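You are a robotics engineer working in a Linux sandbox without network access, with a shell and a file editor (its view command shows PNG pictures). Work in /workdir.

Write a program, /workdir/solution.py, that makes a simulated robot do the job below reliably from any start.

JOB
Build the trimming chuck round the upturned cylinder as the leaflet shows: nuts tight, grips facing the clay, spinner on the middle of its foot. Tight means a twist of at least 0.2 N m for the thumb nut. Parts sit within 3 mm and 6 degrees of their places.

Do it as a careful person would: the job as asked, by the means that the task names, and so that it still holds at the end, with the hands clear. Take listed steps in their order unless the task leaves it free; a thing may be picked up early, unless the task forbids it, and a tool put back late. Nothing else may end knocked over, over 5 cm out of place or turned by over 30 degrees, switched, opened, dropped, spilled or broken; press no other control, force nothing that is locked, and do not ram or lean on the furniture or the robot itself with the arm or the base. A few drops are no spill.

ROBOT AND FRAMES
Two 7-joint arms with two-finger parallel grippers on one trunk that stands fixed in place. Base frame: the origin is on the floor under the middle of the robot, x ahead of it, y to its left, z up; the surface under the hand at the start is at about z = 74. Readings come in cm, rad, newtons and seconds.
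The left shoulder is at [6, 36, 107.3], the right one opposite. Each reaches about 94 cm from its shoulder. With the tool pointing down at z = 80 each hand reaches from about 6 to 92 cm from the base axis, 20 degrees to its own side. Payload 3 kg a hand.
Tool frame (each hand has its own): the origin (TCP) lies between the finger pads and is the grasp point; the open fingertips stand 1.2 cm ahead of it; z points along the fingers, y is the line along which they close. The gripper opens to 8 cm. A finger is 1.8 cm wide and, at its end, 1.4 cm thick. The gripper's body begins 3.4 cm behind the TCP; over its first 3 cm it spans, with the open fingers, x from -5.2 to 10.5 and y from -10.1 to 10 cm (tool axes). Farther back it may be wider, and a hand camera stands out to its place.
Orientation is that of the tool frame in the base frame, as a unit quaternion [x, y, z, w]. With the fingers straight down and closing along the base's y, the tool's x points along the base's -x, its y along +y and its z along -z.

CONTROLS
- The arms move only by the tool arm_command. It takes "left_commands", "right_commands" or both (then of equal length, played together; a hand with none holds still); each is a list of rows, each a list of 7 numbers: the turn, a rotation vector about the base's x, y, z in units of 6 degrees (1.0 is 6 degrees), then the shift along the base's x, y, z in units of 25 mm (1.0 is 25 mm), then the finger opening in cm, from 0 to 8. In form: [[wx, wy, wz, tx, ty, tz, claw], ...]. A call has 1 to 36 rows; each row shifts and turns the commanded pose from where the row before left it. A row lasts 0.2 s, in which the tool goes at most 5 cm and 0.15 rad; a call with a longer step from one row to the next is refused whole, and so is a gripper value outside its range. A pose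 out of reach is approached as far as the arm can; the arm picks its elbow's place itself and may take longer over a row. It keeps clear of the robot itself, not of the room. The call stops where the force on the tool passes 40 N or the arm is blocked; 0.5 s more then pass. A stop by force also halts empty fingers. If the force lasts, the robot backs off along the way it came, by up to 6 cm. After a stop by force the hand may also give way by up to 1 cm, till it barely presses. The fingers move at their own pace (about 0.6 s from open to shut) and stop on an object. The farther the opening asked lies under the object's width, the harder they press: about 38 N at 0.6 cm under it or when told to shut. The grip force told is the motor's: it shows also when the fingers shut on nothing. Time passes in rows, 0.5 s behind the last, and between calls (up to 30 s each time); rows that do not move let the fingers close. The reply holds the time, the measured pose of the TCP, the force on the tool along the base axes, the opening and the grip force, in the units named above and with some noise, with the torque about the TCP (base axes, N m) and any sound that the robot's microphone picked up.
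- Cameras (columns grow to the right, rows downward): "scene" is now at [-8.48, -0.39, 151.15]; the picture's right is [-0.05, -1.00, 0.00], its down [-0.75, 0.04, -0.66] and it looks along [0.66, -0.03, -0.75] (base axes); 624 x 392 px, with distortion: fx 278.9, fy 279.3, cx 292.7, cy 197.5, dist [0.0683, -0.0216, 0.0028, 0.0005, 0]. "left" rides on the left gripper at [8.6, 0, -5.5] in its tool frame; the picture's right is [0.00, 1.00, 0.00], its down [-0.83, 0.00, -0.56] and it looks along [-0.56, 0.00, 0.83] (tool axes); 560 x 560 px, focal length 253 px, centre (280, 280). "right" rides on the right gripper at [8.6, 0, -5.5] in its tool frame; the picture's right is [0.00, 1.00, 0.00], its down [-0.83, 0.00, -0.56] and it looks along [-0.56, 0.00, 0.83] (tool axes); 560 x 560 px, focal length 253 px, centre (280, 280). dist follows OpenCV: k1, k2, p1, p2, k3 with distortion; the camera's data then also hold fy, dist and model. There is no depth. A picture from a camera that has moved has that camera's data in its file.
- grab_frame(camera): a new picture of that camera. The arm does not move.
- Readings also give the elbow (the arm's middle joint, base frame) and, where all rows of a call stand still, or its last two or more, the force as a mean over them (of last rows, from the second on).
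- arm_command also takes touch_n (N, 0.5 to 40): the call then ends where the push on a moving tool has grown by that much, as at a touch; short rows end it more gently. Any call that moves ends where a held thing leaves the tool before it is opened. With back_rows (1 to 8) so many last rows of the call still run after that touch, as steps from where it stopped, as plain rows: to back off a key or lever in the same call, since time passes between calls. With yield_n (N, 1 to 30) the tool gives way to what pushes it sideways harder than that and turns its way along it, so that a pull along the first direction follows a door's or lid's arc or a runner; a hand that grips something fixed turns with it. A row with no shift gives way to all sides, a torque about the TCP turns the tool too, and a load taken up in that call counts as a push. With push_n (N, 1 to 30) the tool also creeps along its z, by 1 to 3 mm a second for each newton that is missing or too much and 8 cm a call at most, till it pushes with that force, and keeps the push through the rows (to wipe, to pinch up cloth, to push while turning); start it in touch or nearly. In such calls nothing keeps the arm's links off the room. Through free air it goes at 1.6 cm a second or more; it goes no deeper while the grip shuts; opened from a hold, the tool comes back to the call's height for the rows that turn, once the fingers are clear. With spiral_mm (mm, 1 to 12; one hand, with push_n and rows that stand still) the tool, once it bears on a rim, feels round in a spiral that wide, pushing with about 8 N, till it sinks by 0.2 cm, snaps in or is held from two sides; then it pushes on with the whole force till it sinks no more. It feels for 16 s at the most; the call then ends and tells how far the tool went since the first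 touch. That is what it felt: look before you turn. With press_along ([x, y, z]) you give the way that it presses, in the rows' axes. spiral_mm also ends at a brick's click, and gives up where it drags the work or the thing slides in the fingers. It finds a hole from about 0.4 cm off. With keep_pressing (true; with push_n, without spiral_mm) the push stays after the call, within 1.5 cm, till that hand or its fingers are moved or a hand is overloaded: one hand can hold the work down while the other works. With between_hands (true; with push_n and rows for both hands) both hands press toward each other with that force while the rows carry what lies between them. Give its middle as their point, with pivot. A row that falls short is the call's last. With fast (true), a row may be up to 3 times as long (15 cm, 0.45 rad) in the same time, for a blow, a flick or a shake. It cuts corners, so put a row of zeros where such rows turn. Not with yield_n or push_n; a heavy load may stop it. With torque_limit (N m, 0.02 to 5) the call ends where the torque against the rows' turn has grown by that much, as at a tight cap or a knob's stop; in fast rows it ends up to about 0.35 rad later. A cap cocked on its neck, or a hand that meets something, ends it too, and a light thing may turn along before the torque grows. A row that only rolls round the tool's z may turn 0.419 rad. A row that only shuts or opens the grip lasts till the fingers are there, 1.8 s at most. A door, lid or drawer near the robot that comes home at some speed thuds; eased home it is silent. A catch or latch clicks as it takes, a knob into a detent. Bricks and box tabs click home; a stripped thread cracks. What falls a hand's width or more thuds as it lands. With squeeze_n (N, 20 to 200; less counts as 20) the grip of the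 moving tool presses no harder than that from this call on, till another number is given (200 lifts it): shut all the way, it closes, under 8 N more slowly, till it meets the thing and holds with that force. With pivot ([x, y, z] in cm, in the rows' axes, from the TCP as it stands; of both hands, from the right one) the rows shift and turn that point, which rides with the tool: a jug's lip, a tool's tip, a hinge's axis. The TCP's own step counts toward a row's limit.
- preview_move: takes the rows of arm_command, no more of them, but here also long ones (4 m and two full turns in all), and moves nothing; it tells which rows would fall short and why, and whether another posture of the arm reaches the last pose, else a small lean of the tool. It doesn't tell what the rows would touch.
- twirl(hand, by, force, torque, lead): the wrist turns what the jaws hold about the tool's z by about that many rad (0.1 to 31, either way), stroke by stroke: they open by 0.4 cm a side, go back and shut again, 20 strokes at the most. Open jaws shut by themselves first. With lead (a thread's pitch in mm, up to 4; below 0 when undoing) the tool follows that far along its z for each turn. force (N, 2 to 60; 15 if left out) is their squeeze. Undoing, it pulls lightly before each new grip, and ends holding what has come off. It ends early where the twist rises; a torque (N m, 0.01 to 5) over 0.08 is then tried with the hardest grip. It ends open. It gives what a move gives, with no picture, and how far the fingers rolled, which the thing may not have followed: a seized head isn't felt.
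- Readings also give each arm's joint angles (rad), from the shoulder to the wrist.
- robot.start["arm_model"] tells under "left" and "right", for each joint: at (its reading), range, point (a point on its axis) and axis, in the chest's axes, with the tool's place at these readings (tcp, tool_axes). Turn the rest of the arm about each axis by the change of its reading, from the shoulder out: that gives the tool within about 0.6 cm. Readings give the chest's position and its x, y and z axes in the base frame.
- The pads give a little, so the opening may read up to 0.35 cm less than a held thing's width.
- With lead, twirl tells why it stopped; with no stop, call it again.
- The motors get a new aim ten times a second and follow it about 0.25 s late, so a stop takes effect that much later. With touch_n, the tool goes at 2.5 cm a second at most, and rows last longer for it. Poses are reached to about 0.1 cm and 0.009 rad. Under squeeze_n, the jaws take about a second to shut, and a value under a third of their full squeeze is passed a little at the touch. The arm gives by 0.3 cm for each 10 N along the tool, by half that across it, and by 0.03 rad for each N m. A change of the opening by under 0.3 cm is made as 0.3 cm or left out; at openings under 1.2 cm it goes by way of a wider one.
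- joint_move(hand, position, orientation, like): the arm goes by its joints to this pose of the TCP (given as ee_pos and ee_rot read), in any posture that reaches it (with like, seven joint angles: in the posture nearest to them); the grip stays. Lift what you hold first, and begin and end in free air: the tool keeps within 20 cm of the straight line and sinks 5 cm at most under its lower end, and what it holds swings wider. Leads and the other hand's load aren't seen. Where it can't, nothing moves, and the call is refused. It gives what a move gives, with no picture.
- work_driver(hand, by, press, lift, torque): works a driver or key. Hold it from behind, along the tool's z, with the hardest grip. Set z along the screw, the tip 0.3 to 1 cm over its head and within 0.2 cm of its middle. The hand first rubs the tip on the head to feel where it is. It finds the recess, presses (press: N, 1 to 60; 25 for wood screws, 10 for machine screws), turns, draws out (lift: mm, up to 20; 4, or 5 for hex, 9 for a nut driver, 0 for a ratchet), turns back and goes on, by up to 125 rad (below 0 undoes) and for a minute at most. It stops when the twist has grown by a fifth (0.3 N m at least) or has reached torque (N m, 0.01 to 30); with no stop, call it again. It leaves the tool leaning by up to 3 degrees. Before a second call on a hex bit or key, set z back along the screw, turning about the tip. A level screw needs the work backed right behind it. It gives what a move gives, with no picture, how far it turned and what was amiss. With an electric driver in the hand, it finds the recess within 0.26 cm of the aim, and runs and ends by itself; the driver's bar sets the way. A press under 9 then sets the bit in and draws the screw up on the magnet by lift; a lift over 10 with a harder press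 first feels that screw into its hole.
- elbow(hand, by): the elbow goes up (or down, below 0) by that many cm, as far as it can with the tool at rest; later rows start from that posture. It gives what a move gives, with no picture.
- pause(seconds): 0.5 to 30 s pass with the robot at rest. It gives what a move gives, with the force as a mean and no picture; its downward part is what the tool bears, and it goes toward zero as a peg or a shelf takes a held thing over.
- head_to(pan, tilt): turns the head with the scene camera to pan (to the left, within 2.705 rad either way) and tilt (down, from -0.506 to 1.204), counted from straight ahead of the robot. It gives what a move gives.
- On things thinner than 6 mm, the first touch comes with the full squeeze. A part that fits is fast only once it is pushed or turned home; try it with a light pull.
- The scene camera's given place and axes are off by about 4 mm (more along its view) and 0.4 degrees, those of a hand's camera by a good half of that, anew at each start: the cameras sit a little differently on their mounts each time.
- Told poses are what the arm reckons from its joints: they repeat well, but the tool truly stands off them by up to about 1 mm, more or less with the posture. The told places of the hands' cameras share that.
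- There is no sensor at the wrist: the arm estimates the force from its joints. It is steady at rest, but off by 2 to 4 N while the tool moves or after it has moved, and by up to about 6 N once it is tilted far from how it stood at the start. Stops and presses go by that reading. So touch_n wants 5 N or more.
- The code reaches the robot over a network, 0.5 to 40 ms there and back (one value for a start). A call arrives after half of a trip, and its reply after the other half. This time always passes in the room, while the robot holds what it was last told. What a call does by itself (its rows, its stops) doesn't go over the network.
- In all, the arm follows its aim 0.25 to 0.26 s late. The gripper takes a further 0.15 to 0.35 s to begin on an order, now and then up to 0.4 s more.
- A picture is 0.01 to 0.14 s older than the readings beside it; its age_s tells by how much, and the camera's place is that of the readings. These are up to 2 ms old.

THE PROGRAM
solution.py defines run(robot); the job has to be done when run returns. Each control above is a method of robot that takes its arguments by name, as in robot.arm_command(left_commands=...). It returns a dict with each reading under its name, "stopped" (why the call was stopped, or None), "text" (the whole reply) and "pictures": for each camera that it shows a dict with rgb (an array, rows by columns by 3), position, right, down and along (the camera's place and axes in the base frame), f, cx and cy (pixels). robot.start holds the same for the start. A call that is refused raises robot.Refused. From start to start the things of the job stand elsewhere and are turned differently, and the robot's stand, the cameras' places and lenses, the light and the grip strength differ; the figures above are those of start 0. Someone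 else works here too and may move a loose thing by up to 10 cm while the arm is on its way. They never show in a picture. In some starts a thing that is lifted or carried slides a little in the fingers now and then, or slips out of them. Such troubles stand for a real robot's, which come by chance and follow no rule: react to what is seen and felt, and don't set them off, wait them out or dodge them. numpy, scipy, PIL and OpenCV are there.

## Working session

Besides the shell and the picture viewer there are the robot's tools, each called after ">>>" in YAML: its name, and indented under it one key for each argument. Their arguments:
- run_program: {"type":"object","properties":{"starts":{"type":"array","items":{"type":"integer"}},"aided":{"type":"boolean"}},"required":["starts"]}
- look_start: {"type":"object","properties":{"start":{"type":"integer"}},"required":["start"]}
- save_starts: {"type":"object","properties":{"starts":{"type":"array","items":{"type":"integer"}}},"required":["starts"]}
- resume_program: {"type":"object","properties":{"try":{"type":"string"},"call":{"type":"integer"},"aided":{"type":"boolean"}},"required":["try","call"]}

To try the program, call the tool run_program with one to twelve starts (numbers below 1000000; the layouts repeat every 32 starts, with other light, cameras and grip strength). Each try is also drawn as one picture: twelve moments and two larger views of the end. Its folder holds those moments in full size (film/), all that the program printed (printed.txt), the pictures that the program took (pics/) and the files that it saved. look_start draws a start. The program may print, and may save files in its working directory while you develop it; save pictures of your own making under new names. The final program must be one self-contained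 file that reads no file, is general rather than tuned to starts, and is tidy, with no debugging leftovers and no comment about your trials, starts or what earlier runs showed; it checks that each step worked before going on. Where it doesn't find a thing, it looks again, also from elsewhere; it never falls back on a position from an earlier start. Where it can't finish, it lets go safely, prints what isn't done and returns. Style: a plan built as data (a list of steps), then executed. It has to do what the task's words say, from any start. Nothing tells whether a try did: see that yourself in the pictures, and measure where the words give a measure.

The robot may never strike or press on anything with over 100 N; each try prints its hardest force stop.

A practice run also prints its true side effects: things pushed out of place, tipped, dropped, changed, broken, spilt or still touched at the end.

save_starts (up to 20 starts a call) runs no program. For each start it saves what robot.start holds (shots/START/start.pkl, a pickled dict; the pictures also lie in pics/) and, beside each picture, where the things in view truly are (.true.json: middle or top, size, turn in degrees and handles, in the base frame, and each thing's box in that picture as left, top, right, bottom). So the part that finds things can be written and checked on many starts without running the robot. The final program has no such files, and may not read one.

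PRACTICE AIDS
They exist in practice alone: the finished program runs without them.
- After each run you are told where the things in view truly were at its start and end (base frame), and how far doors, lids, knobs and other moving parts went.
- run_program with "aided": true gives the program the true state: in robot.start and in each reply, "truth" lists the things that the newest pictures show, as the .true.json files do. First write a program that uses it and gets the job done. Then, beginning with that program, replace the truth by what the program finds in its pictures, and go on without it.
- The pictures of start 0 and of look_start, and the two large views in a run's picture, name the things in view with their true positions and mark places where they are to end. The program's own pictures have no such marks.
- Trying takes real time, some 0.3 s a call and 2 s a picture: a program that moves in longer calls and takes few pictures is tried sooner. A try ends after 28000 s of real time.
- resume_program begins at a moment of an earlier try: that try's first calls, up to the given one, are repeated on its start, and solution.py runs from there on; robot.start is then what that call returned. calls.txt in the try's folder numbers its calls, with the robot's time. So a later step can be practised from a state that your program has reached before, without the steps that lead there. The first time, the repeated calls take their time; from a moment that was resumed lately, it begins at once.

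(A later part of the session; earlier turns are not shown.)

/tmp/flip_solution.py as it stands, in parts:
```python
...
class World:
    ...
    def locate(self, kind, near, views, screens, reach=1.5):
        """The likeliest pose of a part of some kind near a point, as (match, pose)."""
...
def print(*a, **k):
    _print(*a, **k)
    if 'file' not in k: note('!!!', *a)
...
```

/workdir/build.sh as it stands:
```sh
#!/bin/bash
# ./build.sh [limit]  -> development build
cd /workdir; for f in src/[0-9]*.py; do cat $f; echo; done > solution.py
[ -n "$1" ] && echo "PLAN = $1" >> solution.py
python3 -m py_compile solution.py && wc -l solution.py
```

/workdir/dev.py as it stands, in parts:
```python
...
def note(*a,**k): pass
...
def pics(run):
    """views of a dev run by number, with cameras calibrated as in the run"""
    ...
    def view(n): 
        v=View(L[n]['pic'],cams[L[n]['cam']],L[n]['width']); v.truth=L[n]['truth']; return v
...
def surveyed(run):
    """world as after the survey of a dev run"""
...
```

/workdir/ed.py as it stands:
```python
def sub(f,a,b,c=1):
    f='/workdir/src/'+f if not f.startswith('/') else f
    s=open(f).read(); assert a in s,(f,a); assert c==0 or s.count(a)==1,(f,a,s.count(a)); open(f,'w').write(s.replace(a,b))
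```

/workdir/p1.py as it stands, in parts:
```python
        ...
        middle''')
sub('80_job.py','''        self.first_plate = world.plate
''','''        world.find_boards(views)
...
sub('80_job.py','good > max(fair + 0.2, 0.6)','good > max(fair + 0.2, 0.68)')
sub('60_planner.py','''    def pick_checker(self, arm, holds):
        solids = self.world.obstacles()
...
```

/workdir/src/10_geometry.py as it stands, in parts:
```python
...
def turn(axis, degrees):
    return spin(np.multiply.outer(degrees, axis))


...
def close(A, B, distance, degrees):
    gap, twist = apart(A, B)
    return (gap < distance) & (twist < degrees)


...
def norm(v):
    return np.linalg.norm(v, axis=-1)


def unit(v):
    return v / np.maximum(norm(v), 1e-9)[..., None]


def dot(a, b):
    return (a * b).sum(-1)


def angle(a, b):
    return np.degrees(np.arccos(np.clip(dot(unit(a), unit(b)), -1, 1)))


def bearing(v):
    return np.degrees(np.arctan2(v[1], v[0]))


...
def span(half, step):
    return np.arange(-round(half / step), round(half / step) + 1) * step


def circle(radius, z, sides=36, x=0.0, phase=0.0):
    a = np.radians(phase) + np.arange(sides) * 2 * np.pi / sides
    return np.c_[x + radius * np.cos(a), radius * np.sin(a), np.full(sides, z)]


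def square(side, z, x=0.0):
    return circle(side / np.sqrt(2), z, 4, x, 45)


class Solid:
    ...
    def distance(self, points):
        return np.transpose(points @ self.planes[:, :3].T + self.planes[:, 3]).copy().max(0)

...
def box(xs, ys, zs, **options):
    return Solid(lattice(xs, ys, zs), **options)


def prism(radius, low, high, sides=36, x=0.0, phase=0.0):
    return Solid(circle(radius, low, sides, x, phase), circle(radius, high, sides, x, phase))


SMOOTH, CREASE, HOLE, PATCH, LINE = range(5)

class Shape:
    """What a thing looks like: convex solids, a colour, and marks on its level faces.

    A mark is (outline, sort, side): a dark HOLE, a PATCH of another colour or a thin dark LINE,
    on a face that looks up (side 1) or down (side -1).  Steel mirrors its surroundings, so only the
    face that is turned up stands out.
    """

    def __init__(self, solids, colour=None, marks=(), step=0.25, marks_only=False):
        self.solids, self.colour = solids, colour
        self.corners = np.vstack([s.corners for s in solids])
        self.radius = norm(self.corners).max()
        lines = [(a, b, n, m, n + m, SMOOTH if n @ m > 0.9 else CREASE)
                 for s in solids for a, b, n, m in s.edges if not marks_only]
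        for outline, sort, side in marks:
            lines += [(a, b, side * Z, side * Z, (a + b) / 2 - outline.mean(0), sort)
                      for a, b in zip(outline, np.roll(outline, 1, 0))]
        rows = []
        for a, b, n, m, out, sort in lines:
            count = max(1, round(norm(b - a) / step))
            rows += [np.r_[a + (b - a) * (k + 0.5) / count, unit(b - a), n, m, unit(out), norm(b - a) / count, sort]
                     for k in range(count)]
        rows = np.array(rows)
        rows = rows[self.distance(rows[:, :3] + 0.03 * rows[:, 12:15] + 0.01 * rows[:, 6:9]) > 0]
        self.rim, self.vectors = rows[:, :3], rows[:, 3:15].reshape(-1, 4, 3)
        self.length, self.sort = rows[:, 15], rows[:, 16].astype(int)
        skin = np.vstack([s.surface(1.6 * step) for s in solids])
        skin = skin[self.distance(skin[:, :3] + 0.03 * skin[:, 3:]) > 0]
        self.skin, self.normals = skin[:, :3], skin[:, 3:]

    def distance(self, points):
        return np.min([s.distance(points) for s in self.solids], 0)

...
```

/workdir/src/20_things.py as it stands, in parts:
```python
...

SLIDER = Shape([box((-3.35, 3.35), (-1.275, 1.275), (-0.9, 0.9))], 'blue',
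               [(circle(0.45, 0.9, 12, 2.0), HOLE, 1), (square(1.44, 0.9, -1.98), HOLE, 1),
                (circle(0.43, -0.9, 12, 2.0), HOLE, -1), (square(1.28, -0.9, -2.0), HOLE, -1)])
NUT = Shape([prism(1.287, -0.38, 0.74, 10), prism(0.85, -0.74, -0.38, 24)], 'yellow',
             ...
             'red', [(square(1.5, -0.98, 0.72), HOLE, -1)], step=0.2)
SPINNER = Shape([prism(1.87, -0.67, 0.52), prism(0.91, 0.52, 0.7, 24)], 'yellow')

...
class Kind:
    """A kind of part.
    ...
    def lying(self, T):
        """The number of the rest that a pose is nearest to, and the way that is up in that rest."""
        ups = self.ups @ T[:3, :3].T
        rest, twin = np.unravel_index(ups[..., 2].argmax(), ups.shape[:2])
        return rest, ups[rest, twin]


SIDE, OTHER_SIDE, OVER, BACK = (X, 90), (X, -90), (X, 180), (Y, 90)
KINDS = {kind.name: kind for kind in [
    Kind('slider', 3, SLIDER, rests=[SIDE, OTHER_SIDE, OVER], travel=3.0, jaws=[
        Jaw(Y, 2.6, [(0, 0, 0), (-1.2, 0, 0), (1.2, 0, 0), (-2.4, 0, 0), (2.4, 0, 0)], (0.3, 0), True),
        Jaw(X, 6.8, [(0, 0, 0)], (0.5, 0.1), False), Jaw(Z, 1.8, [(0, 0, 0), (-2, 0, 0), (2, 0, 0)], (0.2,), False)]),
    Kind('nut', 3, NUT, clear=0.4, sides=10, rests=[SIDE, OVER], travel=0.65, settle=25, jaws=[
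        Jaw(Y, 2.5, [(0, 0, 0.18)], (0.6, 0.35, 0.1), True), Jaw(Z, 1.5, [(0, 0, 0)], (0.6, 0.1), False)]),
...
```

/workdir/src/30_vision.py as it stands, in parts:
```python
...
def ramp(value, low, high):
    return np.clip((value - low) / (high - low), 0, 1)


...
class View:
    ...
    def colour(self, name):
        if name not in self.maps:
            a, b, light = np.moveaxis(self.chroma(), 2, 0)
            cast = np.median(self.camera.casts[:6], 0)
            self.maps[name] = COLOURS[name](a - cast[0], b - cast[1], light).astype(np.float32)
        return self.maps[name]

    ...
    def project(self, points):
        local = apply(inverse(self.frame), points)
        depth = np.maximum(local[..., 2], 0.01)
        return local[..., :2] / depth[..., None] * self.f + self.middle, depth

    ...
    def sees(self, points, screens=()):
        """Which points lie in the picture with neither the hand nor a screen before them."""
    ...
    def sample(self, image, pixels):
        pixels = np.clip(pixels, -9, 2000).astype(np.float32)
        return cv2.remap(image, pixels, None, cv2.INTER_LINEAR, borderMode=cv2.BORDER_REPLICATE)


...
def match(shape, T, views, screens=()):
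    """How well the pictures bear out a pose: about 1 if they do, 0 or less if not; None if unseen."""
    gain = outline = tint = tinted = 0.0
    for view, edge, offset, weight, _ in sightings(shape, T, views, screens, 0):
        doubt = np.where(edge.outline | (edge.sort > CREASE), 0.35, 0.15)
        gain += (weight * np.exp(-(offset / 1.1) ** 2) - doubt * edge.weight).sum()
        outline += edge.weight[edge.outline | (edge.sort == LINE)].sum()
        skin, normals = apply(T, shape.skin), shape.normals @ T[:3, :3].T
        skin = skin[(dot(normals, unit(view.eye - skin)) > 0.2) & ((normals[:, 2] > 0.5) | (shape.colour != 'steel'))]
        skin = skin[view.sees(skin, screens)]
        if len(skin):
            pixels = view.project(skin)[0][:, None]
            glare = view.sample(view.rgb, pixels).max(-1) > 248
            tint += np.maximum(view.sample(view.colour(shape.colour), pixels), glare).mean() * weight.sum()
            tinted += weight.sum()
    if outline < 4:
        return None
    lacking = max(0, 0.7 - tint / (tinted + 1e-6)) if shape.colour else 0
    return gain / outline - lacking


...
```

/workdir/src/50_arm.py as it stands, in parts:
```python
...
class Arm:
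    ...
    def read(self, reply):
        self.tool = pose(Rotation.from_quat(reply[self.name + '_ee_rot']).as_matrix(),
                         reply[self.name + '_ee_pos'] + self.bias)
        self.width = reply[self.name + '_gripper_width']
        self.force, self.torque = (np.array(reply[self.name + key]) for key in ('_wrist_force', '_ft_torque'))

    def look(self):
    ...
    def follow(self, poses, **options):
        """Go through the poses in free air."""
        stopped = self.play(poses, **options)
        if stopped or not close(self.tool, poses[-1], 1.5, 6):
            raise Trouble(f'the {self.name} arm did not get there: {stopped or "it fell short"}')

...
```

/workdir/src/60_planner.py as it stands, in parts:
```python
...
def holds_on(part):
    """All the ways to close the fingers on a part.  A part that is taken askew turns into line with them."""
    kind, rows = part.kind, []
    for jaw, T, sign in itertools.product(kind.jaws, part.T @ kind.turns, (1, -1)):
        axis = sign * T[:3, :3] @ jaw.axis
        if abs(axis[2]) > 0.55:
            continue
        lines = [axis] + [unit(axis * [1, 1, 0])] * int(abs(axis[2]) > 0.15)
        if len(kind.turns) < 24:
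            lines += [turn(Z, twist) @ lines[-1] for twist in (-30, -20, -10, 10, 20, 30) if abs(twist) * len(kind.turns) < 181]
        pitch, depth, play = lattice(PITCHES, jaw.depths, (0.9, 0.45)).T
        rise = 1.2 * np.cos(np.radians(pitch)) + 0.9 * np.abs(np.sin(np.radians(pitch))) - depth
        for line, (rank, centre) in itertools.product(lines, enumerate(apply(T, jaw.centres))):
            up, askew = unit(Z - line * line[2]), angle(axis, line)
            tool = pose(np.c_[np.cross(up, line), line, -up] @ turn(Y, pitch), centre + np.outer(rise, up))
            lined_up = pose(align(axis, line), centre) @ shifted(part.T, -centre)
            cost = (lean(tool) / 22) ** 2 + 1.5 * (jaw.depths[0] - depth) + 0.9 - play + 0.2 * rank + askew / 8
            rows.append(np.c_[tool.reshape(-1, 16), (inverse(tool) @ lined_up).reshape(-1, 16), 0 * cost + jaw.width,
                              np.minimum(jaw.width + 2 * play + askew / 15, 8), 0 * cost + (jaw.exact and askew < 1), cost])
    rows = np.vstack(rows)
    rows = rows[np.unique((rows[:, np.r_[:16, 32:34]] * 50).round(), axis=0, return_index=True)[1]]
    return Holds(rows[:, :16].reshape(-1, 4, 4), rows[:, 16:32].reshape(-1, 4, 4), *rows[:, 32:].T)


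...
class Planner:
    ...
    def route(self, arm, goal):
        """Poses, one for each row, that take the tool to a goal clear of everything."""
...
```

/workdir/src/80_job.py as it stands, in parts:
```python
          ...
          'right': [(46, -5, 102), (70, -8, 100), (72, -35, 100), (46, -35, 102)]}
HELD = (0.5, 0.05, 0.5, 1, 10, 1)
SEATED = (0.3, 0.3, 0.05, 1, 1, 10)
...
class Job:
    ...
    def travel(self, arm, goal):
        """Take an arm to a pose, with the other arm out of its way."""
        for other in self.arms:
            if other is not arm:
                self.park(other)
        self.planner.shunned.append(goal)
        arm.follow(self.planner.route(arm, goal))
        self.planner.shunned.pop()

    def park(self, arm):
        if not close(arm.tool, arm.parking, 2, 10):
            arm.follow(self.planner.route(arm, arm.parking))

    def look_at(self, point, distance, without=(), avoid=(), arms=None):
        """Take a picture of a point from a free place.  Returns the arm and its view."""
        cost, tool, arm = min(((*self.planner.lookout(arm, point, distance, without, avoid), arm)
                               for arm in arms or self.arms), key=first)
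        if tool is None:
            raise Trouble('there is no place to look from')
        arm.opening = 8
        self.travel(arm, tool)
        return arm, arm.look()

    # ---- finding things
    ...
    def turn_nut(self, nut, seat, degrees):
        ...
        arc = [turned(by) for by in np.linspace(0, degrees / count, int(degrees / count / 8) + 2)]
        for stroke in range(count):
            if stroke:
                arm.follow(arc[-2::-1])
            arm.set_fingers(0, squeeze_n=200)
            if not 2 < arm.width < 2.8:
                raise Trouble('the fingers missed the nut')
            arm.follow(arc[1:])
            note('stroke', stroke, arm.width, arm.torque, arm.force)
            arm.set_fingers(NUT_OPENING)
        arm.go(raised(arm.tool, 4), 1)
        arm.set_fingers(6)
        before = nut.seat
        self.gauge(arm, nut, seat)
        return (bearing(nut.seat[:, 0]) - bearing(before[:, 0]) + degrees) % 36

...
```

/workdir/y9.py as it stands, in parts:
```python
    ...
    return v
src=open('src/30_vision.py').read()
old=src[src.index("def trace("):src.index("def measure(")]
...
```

View /workdir/v/a.png

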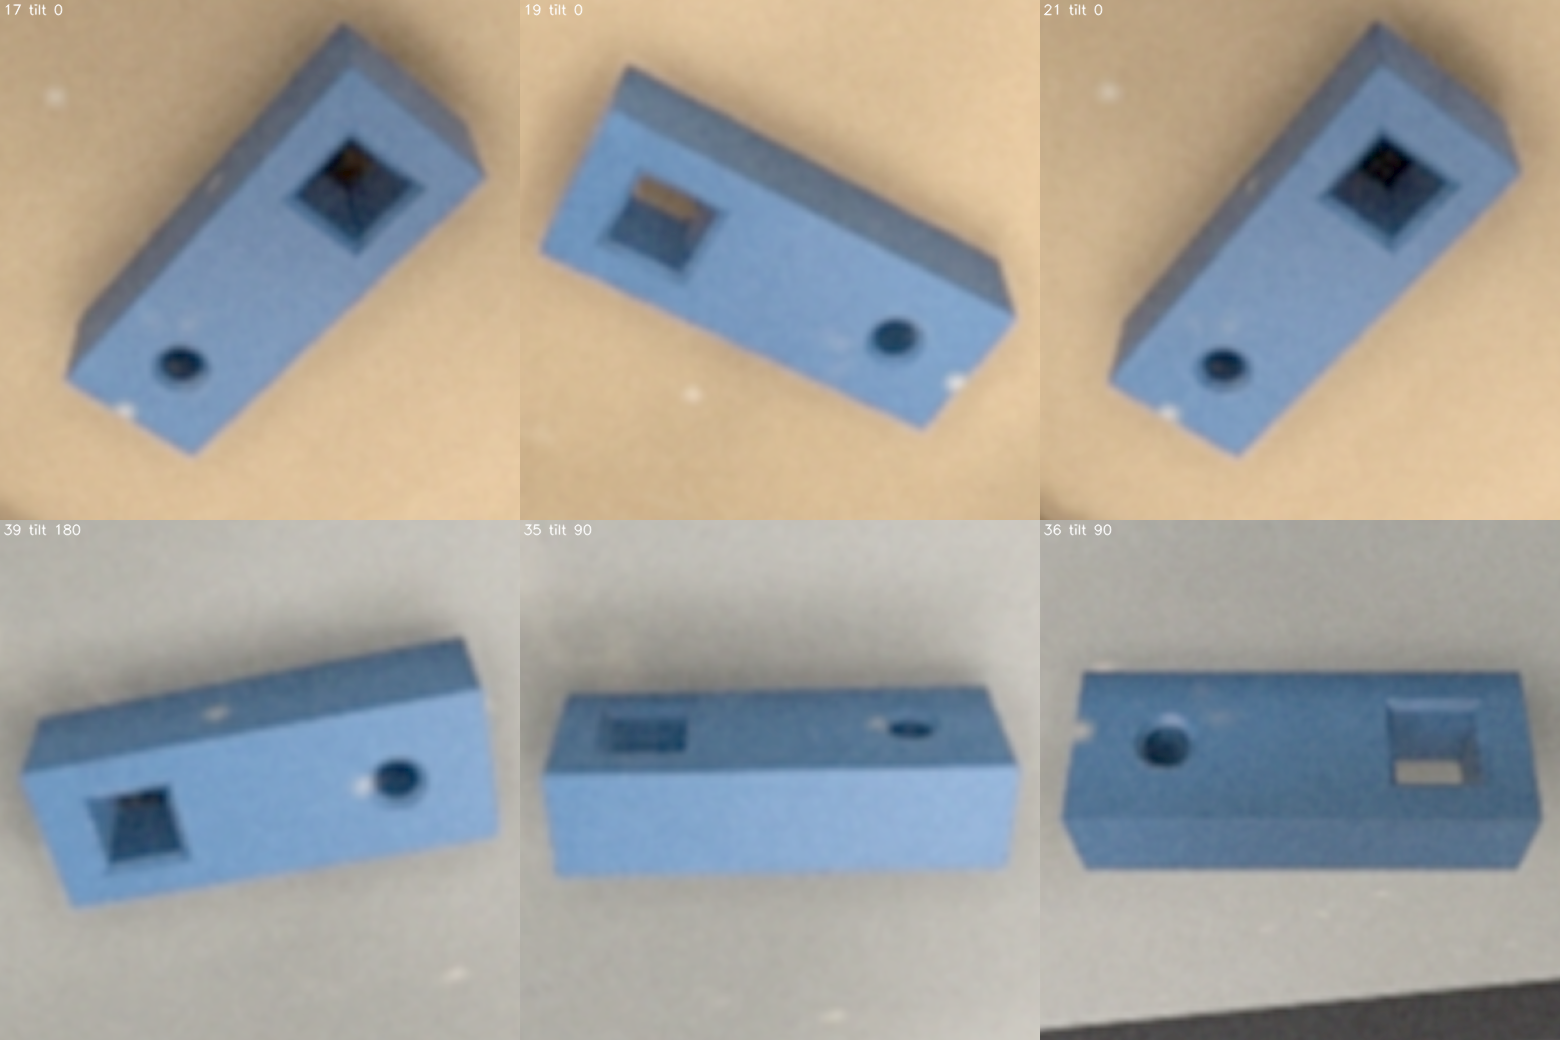

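```bash
cd /workdir
python3 - <<'E'
from ed import sub
sub('20_things.py','''SLIDER = Shape([box((-3.35, 3.35), (-1.275, 1.275), (-0.9, 0.9))], 'blue',
               [(circle(0.45, 0.9, 12, 2.0), HOLE, 1), (square(1.44, 0.9, -1.98), HOLE, 1),
                (circle(0.43, -0.9, 12, 2.0), HOLE, -1), (square(1.28, -0.9, -2.0), HOLE, -1)])''',
'''SLIDER = Shape([box((-3.35, 3.35), (-1.275, 1.275), (-0.9, 0.9))], 'blue',
               [(outline, HOLE, side) for side in (1, -1)
                for outline in (circle(0.45, 0.9 * side, 12, 2.0), square(1.44, 0.9 * side, -1.98))])''')
sub('20_things.py',"Kind('slider', 3, SLIDER, rests=[SIDE, OTHER_SIDE, OVER], travel=3.0, jaws=[","Kind('slider', 3, SLIDER, flips=True, rests=[SIDE], travel=3.0, jaws=[")
sub('20_things.py',"SPINNER = Shape([prism(1.87, -0.67, 0.52), prism(0.91, 0.52, 0.7, 24)], 'yellow')","SPINNER = Shape([prism(1.87, -0.67, 0.52), prism(0.91, 0.52, 0.7, 24)], 'yellow', bare=prism(0.6, 0.6, 0.8))")
sub('10_geometry.py',"SMOOTH, CREASE, HOLE, PATCH, LINE = range(5)","SMOOTH, CREASE, HOLE, LINE = range(4)")
sub('10_geometry.py','''    A mark is (outline, sort, side): a dark HOLE, a PATCH of another colour or a thin dark LINE,
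    on a face that looks up (side 1) or down (side -1).  Steel mirrors its surroundings, so only the
    face that is turned up stands out.
    """

    def __init__(self, solids, colour=None, marks=(), step=0.25, marks_only=False):''','''    A mark is (outline, sort, side): a dark HOLE or a thin dark LINE, on a face that looks up
    (side 1) or down (side -1).  What lies within the solid bare lacks the colour.  Steel mirrors
    its surroundings, so only the face that is turned up stands out.
    """

    def __init__(self, solids, colour=None, marks=(), step=0.25, marks_only=False, bare=None):''')
sub('10_geometry.py','''        self.skin, self.normals = skin[:, :3], skin[:, 3:]
''','''        self.skin, self.normals = skin[:, :3], skin[:, 3:]
        self.bare = bare.distance(self.skin) < 0 if bare else np.zeros(len(skin), bool)
''')
sub('30_vision.py','''    gain = outline = tint = tinted = 0.0
''','''    gain = outline = tint = tinted = 0.0
    stains = []
''')
sub('30_vision.py','''        skin = skin[(dot(normals, unit(view.eye - skin)) > 0.2) & ((normals[:, 2] > 0.5) | (shape.colour != 'steel'))]
        skin = skin[view.sees(skin, screens)]
        if len(skin):
            pixels = view.project(skin)[0][:, None]
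            glare = view.sample(view.rgb, pixels).max(-1) > 248
            tint += np.maximum(view.sample(view.colour(shape.colour), pixels), glare).mean() * weight.sum()
            tinted += weight.sum()
    if outline < 4:
        return None
    lacking = max(0, 0.7 - tint / (tinted + 1e-6)) if shape.colour else 0
    return gain / outline - lacking
''','''        shown = (dot(normals, unit(view.eye - skin)) > 0.2) & ((normals[:, 2] > 0.5) | (shape.colour != 'steel'))
        shown[shown] = view.sees(skin[shown], screens)
        if shown.any():
            pixels = view.project(skin[shown])[0][:, None]
            coloured = view.sample(view.colour(shape.colour), pixels)
            glare = view.sample(view.rgb, pixels).max(-1) > 248
            tint += np.maximum(coloured, glare).mean() * weight.sum()
            tinted += weight.sum()
            stains += list(coloured[shape.bare[shown], 0])
    if outline < 4:
        return None
    lacking = max(0, 0.7 - tint / (tinted + 1e-6)) if shape.colour else 0
    return gain / outline - lacking - 0.5 * ramp(np.mean(stains or 0), 0.6, 0.9)
''')
sub('60_planner.py','''        if len(kind.turns) < 24:
            lines += [turn(Z, twist) @ lines[-1] for twist in (-30, -20, -10, 10, 20, 30) if abs(twist) * len(kind.turns) < 181]
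''','''        if len(kind.turns) < 24 and jaw.width < 4:
            lines += [turn(Z, twist) @ lines[-1] for twist in span(30, 10) if 0 < abs(twist) * len(kind.turns) <= 180]
''')
sub('50_arm.py','''        self.width = reply[self.name + '_gripper_width']
        self.force, self.torque = (np.array(reply[self.name + key]) for key in ('_wrist_force', '_ft_torque'))
''','''        self.width = reply[self.name + '_gripper_width']
        self.force, self.elbow = (np.array(reply[self.name + key]) for key in ('_wrist_force', '_elbow'))
''')
sub('80_job.py',"note('stroke', stroke, arm.width, arm.torque, arm.force)","note('stroke', stroke, arm.width, arm.force)")
sub('80_job.py','''        self.planner.shunned.append(goal)
        arm.follow(self.planner.route(arm, goal))
        self.planner.shunned.pop()

    def park(self, arm):
        if not close(arm.tool, arm.parking, 2, 10):
            arm.follow(self.planner.route(arm, arm.parking))
''','''        self.planner.shunned.append(goal)
        self.move(arm, goal)
        self.planner.shunned.pop()

    def park(self, arm):
        if not close(arm.tool, arm.parking, 2, 10):
            self.move(arm, arm.parking)

    def move(self, arm, goal):
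        """Follow a clear way to a pose, with the elbow drawn up first if it would swing near a wall."""
        elbow = arm.elbow + (goal - arm.tool)[1, 3] / 2 * Y
        if any(wall.distance(elbow) < ELBOW_ROOM for wall in self.world.walls):
            with contextlib.suppress(self.robot.Refused):
                before = arm.elbow
                arm.read(self.robot.elbow(hand=arm.name, by=10))
                note('elbow', before, arm.elbow)
        arm.follow(self.planner.route(arm, goal))
''')
sub('80_job.py','''HELD = (0.5''','''ELBOW_ROOM = 20
HELD = (0.5''')
E
cat > z3.py <<'E'
exec(open('dev.py').read())
k=KINDS['spinner']; print(SPINNER.bare.sum())
V=pics('026_start12'); w,pl,_=surveyed('026_start12')
for ns in ([17],[17,18],[18,19],[21],[21,22],[22,23],[25],[26,27,28,29,30,31,32,33]):
    vs=[V(n) for n in ns]; t=[t for v in vs for t in v.truth if 'spinner' in t['name']][0]
    g,T=w.locate(k,np.array(t['centre']),vs,w.plate_solids+w.furniture)
    print(ns,round(g,2),round(angle(T[:3,2],Z)),t['tilt'],round(bearing(T[:,2])),t['yaw'],T[:3,3]-t['centre'])
k=KINDS['slider']; V=pics('026_start5'); w,pl,_=surveyed('026_start5')
for ns in ([17],[17,18],[35],[35,36],[39]):
    vs=[V(n) for n in ns]; v=vs[0]; t=min([t for t in v.truth if 'slider' in t['name']],key=lambda t:norm(v.project(np.array(t['centre']))[0]-[280,300]))
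    g,T=w.locate(k,np.array(t['centre']),vs,w.plate_solids+w.furniture)
    print(ns,round(g,2),round(angle(T[:3,2],Z)),t['tilt'],round(bearing(T[:,0])),t['yaw'],T[:3,3]-t['centre'],k.lying(T)[0])
print([len(o) for o in k.orientations])
E
python3 z3.py
```

```text
8
[17] 0.66 0 0 -2 -90.0 [-0.18  0.03  0.02]
[17, 18] 0.59 0 0 53 -90.0 [-0.12  0.04 -0.03]
[18, 19] 0.69 1 0 -165 -90.0 [-0.37  0.14 -0.2 ]
[21] 0.51 94 95 61 149.0 [-0.02  0.12 -0.31]
[21, 22] 0.55 93 95 62 149.0 [-0.13 -0.03 -0.02]
[22, 23] 0.46 94 95 62 149.0 [-0.13 -0.01 -0.01]
[25] 0.49 180 180 78 118.0 [-0.15 -0.11 -0.  ]
[26, 27, 28, 29, 30, 31, 32, 33] 0.27 180 180 158 118.0 [-0.23 -0.12 -0.  ]
[17] 0.82 0 0 0 0.0 [-0.09 -0.03 -0.03] 0
[17, 18] 0.75 0 0 0 0.0 [-0.04  0.01 -0.11] 0
[35] 0.81 90 90 71 71.0 [-0.03 -0.02 -0.03] 1
[35, 36] 0.79 90 90 71 71.0 [ 0.03 -0.04 -0.13] 1
[39] 0.92 0 180 62 62.0 [-0.04  0.1  -0.  ] 0
[30, 30]
```

```bash
cd /workdir; sed -i 's/jaw.width < 4:/jaw.width < 3:/' src/60_planner.py; ./build.sh; rm -f /tmp/rods.pkl; df -h /workdir | tail -1
```

```text
1921 solution.py
/dev/vda        252G  7.7G   74G  10% /
```

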